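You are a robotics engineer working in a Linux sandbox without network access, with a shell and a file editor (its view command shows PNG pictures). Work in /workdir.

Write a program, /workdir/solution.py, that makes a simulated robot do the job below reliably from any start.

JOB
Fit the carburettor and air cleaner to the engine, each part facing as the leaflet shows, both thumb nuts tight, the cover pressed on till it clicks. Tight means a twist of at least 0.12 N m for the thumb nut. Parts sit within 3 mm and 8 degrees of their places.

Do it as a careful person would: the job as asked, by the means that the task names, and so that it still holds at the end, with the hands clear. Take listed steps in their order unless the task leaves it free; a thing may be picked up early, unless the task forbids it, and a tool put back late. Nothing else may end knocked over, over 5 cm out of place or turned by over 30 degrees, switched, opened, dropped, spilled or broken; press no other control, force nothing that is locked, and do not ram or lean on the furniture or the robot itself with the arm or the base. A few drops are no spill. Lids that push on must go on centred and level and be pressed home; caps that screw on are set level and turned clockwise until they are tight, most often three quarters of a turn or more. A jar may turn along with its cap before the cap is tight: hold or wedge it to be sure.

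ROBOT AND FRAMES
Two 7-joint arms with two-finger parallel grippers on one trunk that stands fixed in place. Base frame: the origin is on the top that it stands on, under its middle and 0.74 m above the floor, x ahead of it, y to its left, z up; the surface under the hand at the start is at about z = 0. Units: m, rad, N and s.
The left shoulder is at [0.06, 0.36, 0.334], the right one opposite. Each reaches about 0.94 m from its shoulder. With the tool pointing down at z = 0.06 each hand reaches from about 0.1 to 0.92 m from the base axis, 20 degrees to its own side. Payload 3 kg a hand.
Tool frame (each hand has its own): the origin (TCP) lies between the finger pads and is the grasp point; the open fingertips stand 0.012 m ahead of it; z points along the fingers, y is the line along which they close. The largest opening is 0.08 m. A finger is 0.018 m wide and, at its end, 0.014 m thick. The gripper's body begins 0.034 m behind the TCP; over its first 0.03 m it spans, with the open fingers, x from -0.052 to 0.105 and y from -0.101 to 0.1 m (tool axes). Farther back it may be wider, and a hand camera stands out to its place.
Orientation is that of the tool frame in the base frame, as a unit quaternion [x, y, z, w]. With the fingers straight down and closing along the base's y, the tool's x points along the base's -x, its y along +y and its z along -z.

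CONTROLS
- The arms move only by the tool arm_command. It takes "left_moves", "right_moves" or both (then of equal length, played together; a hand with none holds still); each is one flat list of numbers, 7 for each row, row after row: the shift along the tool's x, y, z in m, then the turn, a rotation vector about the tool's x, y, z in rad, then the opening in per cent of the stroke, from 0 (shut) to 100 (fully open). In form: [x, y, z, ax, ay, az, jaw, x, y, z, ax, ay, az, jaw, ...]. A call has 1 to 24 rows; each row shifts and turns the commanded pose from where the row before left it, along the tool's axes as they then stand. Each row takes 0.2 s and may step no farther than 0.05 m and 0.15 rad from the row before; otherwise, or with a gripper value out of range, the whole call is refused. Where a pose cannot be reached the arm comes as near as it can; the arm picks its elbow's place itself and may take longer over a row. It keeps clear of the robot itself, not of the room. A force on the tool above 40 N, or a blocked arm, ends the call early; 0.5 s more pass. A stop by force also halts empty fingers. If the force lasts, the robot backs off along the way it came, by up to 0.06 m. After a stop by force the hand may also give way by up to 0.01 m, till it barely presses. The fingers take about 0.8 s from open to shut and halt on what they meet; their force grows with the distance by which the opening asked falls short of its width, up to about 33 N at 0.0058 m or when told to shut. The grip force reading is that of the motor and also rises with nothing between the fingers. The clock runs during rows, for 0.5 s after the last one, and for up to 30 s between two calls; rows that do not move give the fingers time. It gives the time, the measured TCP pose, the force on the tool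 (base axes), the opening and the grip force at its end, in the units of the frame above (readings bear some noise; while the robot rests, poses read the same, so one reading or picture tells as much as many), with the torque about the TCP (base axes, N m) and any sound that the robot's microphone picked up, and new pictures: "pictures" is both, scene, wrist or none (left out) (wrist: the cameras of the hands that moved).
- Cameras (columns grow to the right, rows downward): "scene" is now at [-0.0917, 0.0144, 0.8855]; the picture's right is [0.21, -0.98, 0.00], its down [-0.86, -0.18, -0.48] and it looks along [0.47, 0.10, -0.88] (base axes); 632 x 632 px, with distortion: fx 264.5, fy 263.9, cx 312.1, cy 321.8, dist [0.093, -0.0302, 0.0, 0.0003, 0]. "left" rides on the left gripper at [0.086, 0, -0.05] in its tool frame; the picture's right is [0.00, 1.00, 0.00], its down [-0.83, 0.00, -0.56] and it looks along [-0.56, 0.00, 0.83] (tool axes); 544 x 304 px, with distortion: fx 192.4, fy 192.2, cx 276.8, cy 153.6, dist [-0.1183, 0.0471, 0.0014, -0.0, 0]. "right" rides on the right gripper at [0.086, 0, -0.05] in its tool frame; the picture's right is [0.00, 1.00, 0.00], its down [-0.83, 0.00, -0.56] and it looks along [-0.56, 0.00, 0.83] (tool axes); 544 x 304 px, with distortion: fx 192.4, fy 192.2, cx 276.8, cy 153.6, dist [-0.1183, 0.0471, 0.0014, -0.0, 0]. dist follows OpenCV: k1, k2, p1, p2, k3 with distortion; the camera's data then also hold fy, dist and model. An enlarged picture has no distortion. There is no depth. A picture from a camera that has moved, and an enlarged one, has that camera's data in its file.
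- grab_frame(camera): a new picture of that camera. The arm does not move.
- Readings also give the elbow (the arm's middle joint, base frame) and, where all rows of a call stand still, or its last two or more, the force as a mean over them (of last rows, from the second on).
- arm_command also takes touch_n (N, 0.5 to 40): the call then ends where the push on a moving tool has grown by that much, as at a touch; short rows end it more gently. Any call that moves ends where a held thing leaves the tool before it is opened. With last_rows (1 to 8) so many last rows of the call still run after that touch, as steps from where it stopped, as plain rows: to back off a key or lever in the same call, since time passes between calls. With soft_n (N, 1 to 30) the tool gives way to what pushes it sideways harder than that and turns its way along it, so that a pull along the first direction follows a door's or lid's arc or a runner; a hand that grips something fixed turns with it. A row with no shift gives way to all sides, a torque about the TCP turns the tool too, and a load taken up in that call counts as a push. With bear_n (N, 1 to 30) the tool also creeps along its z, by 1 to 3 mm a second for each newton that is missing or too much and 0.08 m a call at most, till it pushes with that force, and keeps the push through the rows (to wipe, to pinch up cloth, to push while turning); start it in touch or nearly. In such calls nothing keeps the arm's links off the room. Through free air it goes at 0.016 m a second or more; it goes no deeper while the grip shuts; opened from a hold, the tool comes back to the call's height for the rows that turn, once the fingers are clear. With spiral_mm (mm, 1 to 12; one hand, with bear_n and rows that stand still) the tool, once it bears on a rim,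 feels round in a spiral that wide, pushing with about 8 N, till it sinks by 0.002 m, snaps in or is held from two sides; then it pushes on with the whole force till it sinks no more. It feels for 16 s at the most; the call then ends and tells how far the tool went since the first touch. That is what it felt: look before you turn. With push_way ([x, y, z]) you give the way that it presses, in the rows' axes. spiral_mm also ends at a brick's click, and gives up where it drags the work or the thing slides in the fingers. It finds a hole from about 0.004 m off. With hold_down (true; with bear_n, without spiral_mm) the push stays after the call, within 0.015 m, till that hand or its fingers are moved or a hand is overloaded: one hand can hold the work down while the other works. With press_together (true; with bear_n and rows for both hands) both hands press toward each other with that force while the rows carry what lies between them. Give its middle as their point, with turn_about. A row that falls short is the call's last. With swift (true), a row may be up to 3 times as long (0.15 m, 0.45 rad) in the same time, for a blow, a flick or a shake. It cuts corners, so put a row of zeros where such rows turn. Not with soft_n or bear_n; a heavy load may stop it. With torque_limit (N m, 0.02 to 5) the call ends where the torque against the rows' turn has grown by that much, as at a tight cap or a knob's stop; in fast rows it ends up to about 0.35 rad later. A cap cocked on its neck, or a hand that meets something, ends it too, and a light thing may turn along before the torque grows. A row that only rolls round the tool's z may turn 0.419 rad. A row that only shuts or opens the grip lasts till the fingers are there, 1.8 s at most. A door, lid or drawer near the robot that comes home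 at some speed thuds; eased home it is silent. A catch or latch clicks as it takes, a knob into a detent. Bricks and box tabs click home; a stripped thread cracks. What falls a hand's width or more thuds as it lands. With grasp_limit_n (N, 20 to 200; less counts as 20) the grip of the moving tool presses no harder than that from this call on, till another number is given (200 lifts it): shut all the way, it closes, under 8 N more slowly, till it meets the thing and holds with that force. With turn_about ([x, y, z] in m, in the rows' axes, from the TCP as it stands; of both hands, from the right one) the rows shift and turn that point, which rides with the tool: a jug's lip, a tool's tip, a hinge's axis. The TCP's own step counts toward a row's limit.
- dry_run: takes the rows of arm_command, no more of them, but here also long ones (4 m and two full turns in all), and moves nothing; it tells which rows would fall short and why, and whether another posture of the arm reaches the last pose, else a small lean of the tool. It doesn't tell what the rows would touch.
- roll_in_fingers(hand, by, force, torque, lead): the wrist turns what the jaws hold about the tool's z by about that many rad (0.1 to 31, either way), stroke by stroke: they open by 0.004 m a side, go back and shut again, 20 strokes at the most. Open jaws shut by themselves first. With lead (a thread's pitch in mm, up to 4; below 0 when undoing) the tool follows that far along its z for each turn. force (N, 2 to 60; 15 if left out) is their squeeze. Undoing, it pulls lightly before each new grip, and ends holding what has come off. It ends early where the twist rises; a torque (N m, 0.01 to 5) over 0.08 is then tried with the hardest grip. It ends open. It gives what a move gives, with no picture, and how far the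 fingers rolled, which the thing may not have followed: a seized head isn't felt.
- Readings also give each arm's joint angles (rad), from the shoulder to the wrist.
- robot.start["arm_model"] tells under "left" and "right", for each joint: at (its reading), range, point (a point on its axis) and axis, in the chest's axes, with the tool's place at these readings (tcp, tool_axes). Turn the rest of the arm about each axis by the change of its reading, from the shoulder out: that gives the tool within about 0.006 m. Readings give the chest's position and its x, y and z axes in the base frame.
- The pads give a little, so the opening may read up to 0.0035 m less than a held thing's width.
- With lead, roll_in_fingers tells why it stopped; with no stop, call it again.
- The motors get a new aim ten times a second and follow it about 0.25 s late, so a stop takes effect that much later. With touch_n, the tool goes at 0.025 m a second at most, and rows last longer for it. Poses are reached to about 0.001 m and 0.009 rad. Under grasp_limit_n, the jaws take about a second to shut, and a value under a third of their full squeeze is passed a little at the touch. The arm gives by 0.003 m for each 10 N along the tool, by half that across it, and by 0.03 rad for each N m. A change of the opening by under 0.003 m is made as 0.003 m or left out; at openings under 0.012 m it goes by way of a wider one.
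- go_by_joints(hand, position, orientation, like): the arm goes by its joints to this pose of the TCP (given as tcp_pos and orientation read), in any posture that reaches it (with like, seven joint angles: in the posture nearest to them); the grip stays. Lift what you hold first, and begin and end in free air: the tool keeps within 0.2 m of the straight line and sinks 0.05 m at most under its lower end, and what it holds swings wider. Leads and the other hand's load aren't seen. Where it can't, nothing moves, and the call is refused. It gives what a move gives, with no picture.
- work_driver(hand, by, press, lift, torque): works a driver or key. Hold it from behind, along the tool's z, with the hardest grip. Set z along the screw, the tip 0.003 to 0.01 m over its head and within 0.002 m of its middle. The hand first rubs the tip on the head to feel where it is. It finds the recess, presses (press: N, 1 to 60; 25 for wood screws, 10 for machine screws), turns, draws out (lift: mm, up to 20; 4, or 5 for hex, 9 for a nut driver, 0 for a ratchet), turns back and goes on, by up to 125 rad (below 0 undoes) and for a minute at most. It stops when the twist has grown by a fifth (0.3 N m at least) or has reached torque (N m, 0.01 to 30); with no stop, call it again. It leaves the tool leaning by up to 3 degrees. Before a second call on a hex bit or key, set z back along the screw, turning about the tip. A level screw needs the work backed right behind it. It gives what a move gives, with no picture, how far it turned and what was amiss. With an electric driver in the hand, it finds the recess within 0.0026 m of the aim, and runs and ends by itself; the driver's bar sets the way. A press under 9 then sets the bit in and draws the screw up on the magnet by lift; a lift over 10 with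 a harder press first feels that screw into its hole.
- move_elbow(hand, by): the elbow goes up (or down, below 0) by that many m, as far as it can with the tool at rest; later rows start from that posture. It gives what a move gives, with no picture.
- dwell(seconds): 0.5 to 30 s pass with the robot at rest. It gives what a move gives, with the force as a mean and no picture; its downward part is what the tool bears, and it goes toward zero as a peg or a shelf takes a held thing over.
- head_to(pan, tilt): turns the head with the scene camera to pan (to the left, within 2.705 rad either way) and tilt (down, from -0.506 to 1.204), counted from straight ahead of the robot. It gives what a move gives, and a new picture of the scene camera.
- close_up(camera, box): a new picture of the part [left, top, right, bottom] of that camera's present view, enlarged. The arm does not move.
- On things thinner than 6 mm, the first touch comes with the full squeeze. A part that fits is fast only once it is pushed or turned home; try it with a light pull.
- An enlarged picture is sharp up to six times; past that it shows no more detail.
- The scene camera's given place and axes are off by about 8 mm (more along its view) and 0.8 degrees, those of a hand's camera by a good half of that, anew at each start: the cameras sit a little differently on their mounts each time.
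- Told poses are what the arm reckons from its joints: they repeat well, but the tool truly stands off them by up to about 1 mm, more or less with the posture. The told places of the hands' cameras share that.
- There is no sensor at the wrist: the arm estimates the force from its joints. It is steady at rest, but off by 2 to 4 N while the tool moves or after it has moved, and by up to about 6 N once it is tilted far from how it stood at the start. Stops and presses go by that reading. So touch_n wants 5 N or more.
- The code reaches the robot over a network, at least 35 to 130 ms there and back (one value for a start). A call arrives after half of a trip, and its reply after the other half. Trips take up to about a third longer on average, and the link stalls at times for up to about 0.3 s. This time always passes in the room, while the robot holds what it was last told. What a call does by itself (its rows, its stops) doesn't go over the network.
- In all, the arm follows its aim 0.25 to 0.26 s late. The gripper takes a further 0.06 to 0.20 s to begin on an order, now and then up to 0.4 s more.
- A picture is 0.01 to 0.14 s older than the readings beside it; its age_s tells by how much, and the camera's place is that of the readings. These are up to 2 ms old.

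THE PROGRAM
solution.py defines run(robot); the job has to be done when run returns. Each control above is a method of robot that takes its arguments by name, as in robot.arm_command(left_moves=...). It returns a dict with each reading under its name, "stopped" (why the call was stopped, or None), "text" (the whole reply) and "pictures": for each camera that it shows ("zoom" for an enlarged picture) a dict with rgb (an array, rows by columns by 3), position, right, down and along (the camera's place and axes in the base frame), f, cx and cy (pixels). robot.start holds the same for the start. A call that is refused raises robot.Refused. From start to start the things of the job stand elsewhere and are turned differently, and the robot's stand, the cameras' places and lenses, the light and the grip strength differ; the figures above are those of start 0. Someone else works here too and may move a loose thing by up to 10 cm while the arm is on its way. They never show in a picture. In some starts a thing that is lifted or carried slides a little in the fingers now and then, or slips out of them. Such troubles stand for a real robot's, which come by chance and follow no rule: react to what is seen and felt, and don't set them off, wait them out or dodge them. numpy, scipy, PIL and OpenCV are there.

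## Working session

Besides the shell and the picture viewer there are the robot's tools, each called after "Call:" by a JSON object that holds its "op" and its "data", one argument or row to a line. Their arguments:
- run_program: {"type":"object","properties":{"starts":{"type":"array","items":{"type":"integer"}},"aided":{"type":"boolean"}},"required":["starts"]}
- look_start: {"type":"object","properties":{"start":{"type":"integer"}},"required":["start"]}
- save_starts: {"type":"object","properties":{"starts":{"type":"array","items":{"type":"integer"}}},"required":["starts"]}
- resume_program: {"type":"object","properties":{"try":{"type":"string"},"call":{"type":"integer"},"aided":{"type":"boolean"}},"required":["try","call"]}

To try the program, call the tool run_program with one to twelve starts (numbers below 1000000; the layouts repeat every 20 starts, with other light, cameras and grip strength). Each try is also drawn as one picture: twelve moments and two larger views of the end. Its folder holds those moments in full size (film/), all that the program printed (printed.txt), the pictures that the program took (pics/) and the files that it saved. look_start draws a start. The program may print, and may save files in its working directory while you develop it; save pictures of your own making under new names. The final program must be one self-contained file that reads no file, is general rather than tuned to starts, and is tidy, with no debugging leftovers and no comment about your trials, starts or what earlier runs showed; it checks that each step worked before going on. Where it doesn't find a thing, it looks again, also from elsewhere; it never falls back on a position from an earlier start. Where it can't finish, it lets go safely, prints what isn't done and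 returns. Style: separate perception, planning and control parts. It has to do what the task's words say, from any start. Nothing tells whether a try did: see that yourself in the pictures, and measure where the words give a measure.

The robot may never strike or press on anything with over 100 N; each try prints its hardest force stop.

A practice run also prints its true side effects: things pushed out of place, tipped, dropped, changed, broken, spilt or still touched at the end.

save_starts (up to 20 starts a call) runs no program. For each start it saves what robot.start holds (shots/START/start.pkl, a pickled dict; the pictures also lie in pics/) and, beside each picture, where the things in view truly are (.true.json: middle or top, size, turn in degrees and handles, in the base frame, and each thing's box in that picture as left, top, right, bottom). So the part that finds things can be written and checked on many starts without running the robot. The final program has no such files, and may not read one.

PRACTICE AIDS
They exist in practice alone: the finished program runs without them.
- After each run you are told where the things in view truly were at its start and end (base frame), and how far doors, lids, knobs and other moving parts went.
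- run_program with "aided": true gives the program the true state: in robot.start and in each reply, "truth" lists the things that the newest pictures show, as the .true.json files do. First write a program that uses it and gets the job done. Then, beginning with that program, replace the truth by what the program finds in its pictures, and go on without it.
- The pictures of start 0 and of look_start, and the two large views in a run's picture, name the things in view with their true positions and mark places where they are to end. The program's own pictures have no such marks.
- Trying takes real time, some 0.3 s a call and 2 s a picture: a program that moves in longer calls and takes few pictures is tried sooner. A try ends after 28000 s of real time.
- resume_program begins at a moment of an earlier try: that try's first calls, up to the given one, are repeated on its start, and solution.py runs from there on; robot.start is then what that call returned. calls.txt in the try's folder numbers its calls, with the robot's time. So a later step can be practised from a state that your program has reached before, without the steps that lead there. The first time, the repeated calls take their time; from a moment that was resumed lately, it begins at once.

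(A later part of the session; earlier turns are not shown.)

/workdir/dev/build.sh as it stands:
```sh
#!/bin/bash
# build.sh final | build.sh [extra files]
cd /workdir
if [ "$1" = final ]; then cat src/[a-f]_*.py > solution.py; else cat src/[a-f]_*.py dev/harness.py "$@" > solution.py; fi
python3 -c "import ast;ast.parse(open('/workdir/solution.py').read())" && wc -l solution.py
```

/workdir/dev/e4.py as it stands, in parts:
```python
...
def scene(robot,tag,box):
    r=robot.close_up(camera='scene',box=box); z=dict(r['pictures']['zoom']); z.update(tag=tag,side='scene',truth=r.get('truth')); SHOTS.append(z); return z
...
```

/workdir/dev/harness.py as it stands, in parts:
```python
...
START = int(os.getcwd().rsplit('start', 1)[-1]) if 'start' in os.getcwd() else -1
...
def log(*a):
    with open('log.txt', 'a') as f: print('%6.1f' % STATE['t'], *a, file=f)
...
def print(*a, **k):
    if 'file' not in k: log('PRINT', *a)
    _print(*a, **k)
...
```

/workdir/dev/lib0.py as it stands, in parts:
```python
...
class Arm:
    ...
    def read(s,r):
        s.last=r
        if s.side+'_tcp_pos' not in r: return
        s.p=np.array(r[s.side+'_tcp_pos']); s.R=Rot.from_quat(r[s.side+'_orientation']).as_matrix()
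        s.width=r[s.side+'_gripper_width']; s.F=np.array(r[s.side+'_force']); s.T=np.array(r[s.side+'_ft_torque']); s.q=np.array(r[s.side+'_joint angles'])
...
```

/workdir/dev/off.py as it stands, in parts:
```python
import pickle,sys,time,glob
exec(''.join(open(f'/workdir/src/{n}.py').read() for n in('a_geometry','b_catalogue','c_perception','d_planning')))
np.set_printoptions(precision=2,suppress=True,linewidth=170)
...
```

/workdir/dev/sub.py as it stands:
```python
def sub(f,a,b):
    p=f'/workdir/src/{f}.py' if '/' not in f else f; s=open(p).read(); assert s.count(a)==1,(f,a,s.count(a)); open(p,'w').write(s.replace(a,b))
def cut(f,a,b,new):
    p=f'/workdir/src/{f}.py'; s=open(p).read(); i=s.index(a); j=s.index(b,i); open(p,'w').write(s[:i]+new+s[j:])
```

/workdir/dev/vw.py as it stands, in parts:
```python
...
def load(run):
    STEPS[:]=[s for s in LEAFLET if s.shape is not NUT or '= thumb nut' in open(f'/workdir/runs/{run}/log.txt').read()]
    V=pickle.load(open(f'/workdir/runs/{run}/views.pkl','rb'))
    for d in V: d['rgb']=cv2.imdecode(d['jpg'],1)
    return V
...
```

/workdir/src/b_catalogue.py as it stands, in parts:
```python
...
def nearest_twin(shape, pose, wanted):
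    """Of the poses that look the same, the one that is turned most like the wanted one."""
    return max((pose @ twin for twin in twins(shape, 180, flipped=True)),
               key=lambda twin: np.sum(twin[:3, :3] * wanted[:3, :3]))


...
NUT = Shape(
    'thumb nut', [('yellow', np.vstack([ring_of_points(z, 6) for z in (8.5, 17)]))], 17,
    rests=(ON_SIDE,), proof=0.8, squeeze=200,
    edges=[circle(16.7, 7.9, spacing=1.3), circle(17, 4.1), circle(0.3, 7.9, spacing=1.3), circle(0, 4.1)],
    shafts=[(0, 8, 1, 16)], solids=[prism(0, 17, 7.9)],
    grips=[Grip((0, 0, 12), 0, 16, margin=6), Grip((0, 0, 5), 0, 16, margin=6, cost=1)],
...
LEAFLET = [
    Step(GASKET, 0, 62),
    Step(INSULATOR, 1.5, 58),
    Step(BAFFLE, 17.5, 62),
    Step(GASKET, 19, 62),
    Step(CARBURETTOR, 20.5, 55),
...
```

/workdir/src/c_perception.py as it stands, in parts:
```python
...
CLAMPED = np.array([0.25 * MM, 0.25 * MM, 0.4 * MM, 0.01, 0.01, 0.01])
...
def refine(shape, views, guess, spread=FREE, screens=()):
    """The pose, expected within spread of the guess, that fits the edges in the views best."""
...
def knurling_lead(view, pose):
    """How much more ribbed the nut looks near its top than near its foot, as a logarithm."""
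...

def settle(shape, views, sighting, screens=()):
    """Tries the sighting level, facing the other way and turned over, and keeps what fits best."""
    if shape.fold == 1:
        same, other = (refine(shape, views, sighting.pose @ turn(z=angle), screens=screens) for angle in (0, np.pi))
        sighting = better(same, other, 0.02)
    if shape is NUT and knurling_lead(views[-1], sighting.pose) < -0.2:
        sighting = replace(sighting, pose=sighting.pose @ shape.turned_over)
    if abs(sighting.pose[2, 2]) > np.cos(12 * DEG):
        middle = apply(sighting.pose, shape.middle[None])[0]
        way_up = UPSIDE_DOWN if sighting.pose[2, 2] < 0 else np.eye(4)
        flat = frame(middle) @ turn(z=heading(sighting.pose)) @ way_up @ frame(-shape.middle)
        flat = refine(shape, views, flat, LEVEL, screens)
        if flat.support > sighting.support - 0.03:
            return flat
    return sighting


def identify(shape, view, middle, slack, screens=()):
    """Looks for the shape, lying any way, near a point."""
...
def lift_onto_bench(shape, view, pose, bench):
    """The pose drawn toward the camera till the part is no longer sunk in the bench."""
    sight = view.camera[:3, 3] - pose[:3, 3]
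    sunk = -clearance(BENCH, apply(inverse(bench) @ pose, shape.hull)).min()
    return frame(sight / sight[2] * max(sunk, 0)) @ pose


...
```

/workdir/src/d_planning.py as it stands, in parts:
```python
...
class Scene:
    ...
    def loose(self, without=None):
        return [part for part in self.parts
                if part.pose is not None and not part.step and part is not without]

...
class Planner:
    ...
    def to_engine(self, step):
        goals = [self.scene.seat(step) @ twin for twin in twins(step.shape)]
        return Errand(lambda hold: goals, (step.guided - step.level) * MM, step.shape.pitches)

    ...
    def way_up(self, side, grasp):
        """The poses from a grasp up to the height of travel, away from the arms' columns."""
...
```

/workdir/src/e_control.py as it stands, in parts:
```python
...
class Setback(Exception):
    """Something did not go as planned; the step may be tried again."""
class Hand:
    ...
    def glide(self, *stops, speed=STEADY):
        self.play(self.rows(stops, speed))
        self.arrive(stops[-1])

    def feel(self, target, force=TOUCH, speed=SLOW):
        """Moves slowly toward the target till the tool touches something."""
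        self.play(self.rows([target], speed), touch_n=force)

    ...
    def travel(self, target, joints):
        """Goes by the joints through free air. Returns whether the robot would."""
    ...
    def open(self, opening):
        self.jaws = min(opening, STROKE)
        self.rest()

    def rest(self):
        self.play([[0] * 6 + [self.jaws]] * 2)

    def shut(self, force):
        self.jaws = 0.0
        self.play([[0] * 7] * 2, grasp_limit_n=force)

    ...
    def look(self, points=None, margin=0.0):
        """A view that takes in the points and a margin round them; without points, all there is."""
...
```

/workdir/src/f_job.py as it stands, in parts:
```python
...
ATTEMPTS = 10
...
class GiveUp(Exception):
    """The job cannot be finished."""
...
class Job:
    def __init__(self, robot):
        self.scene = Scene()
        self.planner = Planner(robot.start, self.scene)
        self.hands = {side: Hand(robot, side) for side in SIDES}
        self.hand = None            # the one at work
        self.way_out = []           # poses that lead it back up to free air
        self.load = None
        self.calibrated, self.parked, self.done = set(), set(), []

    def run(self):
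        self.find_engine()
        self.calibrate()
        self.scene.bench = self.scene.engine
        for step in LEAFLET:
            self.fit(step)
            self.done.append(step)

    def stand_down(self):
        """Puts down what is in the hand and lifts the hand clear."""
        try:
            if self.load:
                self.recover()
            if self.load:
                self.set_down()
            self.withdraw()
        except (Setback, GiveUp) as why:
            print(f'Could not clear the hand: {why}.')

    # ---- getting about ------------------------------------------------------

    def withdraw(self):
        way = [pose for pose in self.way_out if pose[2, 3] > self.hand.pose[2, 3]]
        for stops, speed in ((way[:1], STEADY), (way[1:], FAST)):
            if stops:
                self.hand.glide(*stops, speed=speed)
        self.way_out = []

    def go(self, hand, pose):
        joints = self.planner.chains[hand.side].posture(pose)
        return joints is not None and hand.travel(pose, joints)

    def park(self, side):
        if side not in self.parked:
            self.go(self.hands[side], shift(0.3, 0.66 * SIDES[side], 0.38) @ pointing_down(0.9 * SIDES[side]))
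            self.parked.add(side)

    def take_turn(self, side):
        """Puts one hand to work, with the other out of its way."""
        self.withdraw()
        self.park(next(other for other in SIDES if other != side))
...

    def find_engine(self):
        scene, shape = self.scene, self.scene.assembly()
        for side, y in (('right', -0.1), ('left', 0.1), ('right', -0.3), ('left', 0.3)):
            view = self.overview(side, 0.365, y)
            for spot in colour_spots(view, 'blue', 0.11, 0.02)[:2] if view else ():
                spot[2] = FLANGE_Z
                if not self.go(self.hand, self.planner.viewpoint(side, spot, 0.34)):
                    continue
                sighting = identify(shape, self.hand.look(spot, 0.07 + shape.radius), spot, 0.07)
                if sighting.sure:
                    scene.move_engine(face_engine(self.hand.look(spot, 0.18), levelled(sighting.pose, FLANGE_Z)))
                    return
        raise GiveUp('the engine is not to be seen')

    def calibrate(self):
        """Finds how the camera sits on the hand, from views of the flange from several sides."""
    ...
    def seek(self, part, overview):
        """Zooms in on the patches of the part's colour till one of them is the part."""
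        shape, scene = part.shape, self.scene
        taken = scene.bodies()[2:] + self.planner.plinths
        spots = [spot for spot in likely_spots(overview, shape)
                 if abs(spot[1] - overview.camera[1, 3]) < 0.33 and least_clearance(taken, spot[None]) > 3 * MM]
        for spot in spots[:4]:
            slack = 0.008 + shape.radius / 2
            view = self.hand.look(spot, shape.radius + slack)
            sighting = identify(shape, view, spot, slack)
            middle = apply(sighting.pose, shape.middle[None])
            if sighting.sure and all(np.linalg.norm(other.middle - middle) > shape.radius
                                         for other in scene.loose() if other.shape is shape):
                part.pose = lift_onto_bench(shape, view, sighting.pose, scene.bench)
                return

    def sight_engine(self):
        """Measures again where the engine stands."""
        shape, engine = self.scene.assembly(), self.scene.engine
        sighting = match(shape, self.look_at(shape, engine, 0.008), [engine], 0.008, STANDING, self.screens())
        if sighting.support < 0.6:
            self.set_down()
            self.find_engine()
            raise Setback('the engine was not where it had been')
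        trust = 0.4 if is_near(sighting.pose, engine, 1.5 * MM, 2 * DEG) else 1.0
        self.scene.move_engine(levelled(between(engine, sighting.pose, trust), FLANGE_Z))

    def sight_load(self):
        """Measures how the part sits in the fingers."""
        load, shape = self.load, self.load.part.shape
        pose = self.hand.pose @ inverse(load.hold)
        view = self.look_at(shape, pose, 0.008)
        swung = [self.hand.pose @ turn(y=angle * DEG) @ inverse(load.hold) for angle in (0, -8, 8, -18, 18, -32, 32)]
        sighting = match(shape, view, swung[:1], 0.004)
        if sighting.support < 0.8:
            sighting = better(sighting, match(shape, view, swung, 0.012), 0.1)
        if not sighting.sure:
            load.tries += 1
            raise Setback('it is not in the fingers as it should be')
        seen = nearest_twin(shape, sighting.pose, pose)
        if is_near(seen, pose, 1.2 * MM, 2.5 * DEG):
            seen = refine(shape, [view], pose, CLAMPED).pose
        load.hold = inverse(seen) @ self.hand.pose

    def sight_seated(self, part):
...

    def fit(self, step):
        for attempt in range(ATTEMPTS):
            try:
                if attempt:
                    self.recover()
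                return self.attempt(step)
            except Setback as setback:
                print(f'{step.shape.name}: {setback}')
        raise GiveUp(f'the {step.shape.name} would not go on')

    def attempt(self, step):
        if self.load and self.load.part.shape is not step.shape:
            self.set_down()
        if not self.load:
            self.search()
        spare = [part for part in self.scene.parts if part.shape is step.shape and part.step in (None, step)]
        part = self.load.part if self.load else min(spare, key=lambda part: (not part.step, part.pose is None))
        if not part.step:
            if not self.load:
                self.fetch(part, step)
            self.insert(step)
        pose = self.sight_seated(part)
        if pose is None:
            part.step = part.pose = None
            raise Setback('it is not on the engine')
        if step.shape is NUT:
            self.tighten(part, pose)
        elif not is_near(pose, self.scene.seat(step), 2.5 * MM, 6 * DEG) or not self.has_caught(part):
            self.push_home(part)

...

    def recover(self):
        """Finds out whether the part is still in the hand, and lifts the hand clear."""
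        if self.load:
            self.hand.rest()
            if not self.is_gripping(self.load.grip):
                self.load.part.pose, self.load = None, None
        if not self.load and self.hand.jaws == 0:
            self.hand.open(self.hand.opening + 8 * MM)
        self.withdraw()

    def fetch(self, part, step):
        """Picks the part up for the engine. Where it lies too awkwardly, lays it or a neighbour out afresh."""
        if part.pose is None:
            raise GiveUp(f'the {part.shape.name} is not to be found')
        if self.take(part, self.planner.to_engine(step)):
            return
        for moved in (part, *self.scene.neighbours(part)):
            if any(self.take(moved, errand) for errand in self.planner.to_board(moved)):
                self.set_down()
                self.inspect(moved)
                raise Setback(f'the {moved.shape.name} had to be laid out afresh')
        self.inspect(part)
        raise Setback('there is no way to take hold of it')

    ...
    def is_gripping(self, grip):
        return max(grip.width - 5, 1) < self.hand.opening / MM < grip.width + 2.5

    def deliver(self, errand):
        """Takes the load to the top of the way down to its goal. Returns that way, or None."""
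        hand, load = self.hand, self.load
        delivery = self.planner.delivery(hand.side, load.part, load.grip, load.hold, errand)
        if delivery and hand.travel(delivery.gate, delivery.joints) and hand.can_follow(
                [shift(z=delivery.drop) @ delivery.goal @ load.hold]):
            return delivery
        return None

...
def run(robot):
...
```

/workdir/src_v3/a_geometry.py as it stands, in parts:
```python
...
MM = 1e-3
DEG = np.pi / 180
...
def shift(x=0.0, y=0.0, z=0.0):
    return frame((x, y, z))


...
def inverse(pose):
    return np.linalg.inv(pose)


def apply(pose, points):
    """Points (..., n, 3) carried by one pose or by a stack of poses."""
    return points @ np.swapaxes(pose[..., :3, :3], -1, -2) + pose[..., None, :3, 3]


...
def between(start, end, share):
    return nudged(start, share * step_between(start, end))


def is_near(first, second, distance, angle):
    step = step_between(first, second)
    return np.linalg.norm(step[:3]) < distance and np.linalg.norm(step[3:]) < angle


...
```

```bash
cd /workdir && python3 - <<'E'
exec(open('dev/sub.py').read())
sub('f_job',"        self.hand = None            # the one at work","        self.hand = self.hands['right']     # the one at work")
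sub('f_job',"        self.way_out = []           # poses that lead it back up to free air","        self.way_out = []                   # poses that lead it back up to free air")
cut('f_job',"    def run(self):","    # ---- getting about",'''    def run(self):
        self.persist('engine', self.survey)
        for step in LEAFLET:
            self.fit(step)
            self.done.append(step)

    def fit(self, step):
        self.persist(step.shape.name, partial(self.attempt, step))

    def persist(self, name, task):
        """Does the task, and after a setback takes stock and does it again."""
        for attempt in range(ATTEMPTS):
            try:
                if attempt:
                    self.recover()
                return task()
            except Setback as setback:
                print(f'{name}: {setback}')
        raise GiveUp(f'too many setbacks with the {name}')

    def recover(self):
        """Finds out whether the part is still in the hand, and lifts the hand clear."""
        if self.load:
            self.hand.rest()
            if not self.is_gripping(self.load.grip):
                self.load.part.pose, self.load = None, None
        if not self.load and self.hand.jaws == 0:
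            self.hand.open(self.hand.opening + 8 * MM)
        self.withdraw()

    def stand_down(self):
        """Puts down what is in the hand, on the board or else where it is, and lifts the hand clear."""
        for measure in (self.recover, self.set_down, self.let_go, self.withdraw):
            try:
                measure()
            except (Setback, GiveUp, self.hand.robot.Refused) as why:
                print(f'While clearing the hand: {why}.')

    def let_go(self):
        """Lowers the load straight down till it touches something, and leaves it there."""
        if self.load:
            self.way_out = [self.hand.aim]
            self.hand.feel(shift(z=-self.hand.aim[2, 3]) @ self.hand.aim)
            self.hand.open(self.load.grip.release)
            self.load = None

''')
cut('f_job',"    def fit(self, step):\n        for attempt","    def attempt(self, step):","")
cut('f_job','''    def recover(self):
        """Finds out whether the part is still in the hand, and lifts the hand clear."""
        if self.load:
            self.hand.rest()
            if not self.is_gripping(self.load.grip):
                self.load.part.pose, self.load = None, None
        if not self.load and self.hand.jaws == 0:
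            self.hand.open(self.hand.opening + 8 * MM)
        self.withdraw()

    def fetch''',"(self, part, step):\n        \"\"\"Picks the part up for","    def fetch")
sub('f_job','''    def find_engine(self):''','''    def survey(self):
        self.find_engine()
        self.calibrate()
        self.scene.bench = self.scene.engine

    def find_engine(self):''')
sub('f_job','''        hand, load = self.hand, self.load
        self.withdraw()
        delivery = next(''','''        hand, load = self.hand, self.load
        if not load:
            return
        self.withdraw()
        delivery = next(''')
sub('f_job','''        seen = nearest_twin(shape, sighting.pose, pose)
        if is_near(seen, pose, 1.2 * MM, 2.5 * DEG):
            seen = refine(shape, [view], pose, CLAMPED).pose
        load.hold = inverse(seen) @ self.hand.pose
''','''        seen = nearest_twin(shape, way_up(shape, view, sighting.pose), pose)
        if is_near(seen, pose, 1.2 * MM, 2.5 * DEG):
            seen = refine(shape, [view], pose, CLAMPED).pose
        load.hold = inverse(seen) @ self.hand.pose
        if not is_near(seen, pose, 6 * MM, 8 * DEG):
            raise Setback('it has shifted in the fingers')
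''')
sub('c_perception','''def settle(shape, views, sighting, screens=()):''','''def end_for_end(shape, view, pose):
    """The pose, turned over if it is that of a nut whose knurling shows at the other end."""
    return pose @ shape.turned_over if shape is NUT and knurling_lead(view, pose) < -0.2 else pose


def settle(shape, views, sighting, screens=()):''')
sub('f_job',"way_up(shape, view, sighting.pose)","end_for_end(shape, view, sighting.pose)")
sub('c_perception','''    if shape is NUT and knurling_lead(views[-1], sighting.pose) < -0.2:
        sighting = replace(sighting, pose=sighting.pose @ shape.turned_over)
''','''    sighting = replace(sighting, pose=end_for_end(shape, views[-1], sighting.pose))
''')
cut('f_job',"        for spot in spots[:4]:","    def sight_engine",'''        kin = [other for other in scene.loose() if other.shape is shape]
        slack, merit = 0.008 + shape.radius / 2, 0.0
        for spot in spots[:4]:
            view = self.hand.look(spot, shape.radius + slack)
            sighting = identify(shape, view, spot, slack)
            middle = apply(sighting.pose, shape.middle[None])
            known = any(np.linalg.norm(other.middle - middle) < shape.radius for other in kin)
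            if sighting.sure and sighting.merit > merit and not known:
                part.pose, merit = lift_onto_bench(shape, view, sighting.pose, scene.bench), sighting.merit
            if merit > 0.95:
                return

''')
E
grep -n "def recover\|def fetch\|def fit" src/f_job.py; sed -n '/def has_caught/,/def take(/p' src/f_job.py; cat dev/x2.py dev/x3.py; python3 -m pyflakes --version
```

```text
42:    def fit(self, step):
56:    def recover(self):
269:    def fetch(self, part, step):
    def has_caught(self, part):
        return part.shape is not COVER or self.hand.clicked

    def fetch(self, part, step):
        """Picks the part up for the engine. Where it lies too awkwardly, lays it or a neighbour out afresh."""
        if part.pose is None:
            raise GiveUp(f'the {part.shape.name} is not to be found')
        if self.take(part, self.planner.to_engine(step)):
            return
        for moved in (part, *self.scene.neighbours(part)):
            if any(self.take(moved, errand) for errand in self.planner.to_board(moved)):
                self.set_down()
                self.inspect(moved)
                raise Setback(f'the {moved.shape.name} had to be laid out afresh')
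        self.inspect(part)
        raise Setback('there is no way to take hold of it')

    def take(self, part, errand):
# no nuts; zoom on the leaflet
LEAFLET[:] = [s for s in LEAFLET if s.shape is not NUT]
_search = Job.search
def search(self, parts):
    _search(self, parts)
    if len(parts) > 1:
        self.park(self.hand.side); self.parked.discard(self.hand.side)
        robot = self.hand.robot; p = robot.start['pictures']['scene']; y = self.scene.bench[1, 3]
        pts = np.array([(x, y + dy, z) for x, z in ((.55, 0), (.73, .27)) for dy in (-.22, .25)]) - p['position']
        c = pts @ np.array([p['right'], p['down'], p['along']]).T; px = c[:, :2] / c[:, 2:] * p['f'] + (p['cx'], p['cy'])
        lo, hi = px.min(0), px.max(0)
        im = robot.close_up(camera='scene', box=[int(v) for v in (*lo, *hi)])['pictures']['zoom']['rgb']
        cv2.imwrite('leaflet.png', im[..., ::-1])
Job.search = search
# measure the axial slip force of the pads on the first tightened nut
_tighten = Job.tighten
def tighten(self, part, nut):
    _tighten(self, part, nut)
    if part.step.x < 0: return
    hand = self.hand; seat = self.scene.seat(part.step); top = hand.aim
    tool = frame(seat[:3, 3] + (0, 0, NUT.height + 7 * MM), top[:3, :3])
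    hand.glide(shift(z=0.02) @ tool); hand.feel(tool); hand.shut(200); log('FRICTION'); z0 = hand.pose[2, 3]
    for k in range(12):
        hand.play([[0, 0, 0.0015, 0, 0, 0, 0], [0] * 7, [0] * 7])
        if hand.stopped or z0 - hand.pose[2, 3] > 0.0035: break
    hand.aim = hand.pose; hand.open(0.026); hand.glide(top)
Job.tighten = tighten
python3.13: No module named pyflakes
```

```bash
cd /workdir && cat > dev/x4.py <<'E'
# stress: the jaws let go in mid-carry
RNG = np.random.default_rng(START + 1000)
NUTS = START % 3 == 0
if NUTS:
    del LEAFLET[8:]
    DROPS = {6: 2, 7: 2, int(RNG.integers(6)): 1}
    Job.tighten = lambda self, part, nut: None
else:
    LEAFLET[:] = [s for s in LEAFLET if s.shape is not NUT]
    DROPS = {int(k): 1 for k in RNG.choice(9, 5, replace=False)}
_withdraw = Job.withdraw
def withdraw(self):
    k = len(self.done)
    if sys._getframe(1).f_code.co_name != 'pick' or not DROPS.get(k): return _withdraw(self)
    DROPS[k] -= 1; hand, load, u = self.hand, self.load, RNG.random()
    if u < 0.3:
        hand.glide(self.way_out[0], between(self.way_out[0], self.way_out[1], RNG.uniform(0.5, 1)))
    elif u < 0.6:
        hand.glide(*self.way_out[:2], between(self.way_out[1], self.way_out[2], RNG.uniform(0.2, 1)))
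    else:
        _withdraw(self)
        d = self.planner.delivery(hand.side, load.part, load.grip, load.hold, self.planner.to_engine(LEAFLET[k]))
        if d: hand.travel(between(hand.aim, d.gate, RNG.uniform(0, 0.7)), hand.joints)
    log('DROP', load.part.shape.name, hand.pose[:3, 3] * 1000)
    hand.open(load.grip.opening); hand.shut(200)
    raise Setback('(test) let go')
Job.withdraw = withdraw
E
dev/build.sh dev/x4.py && cp -r src src_v4
```

```text
1884 solution.py
```

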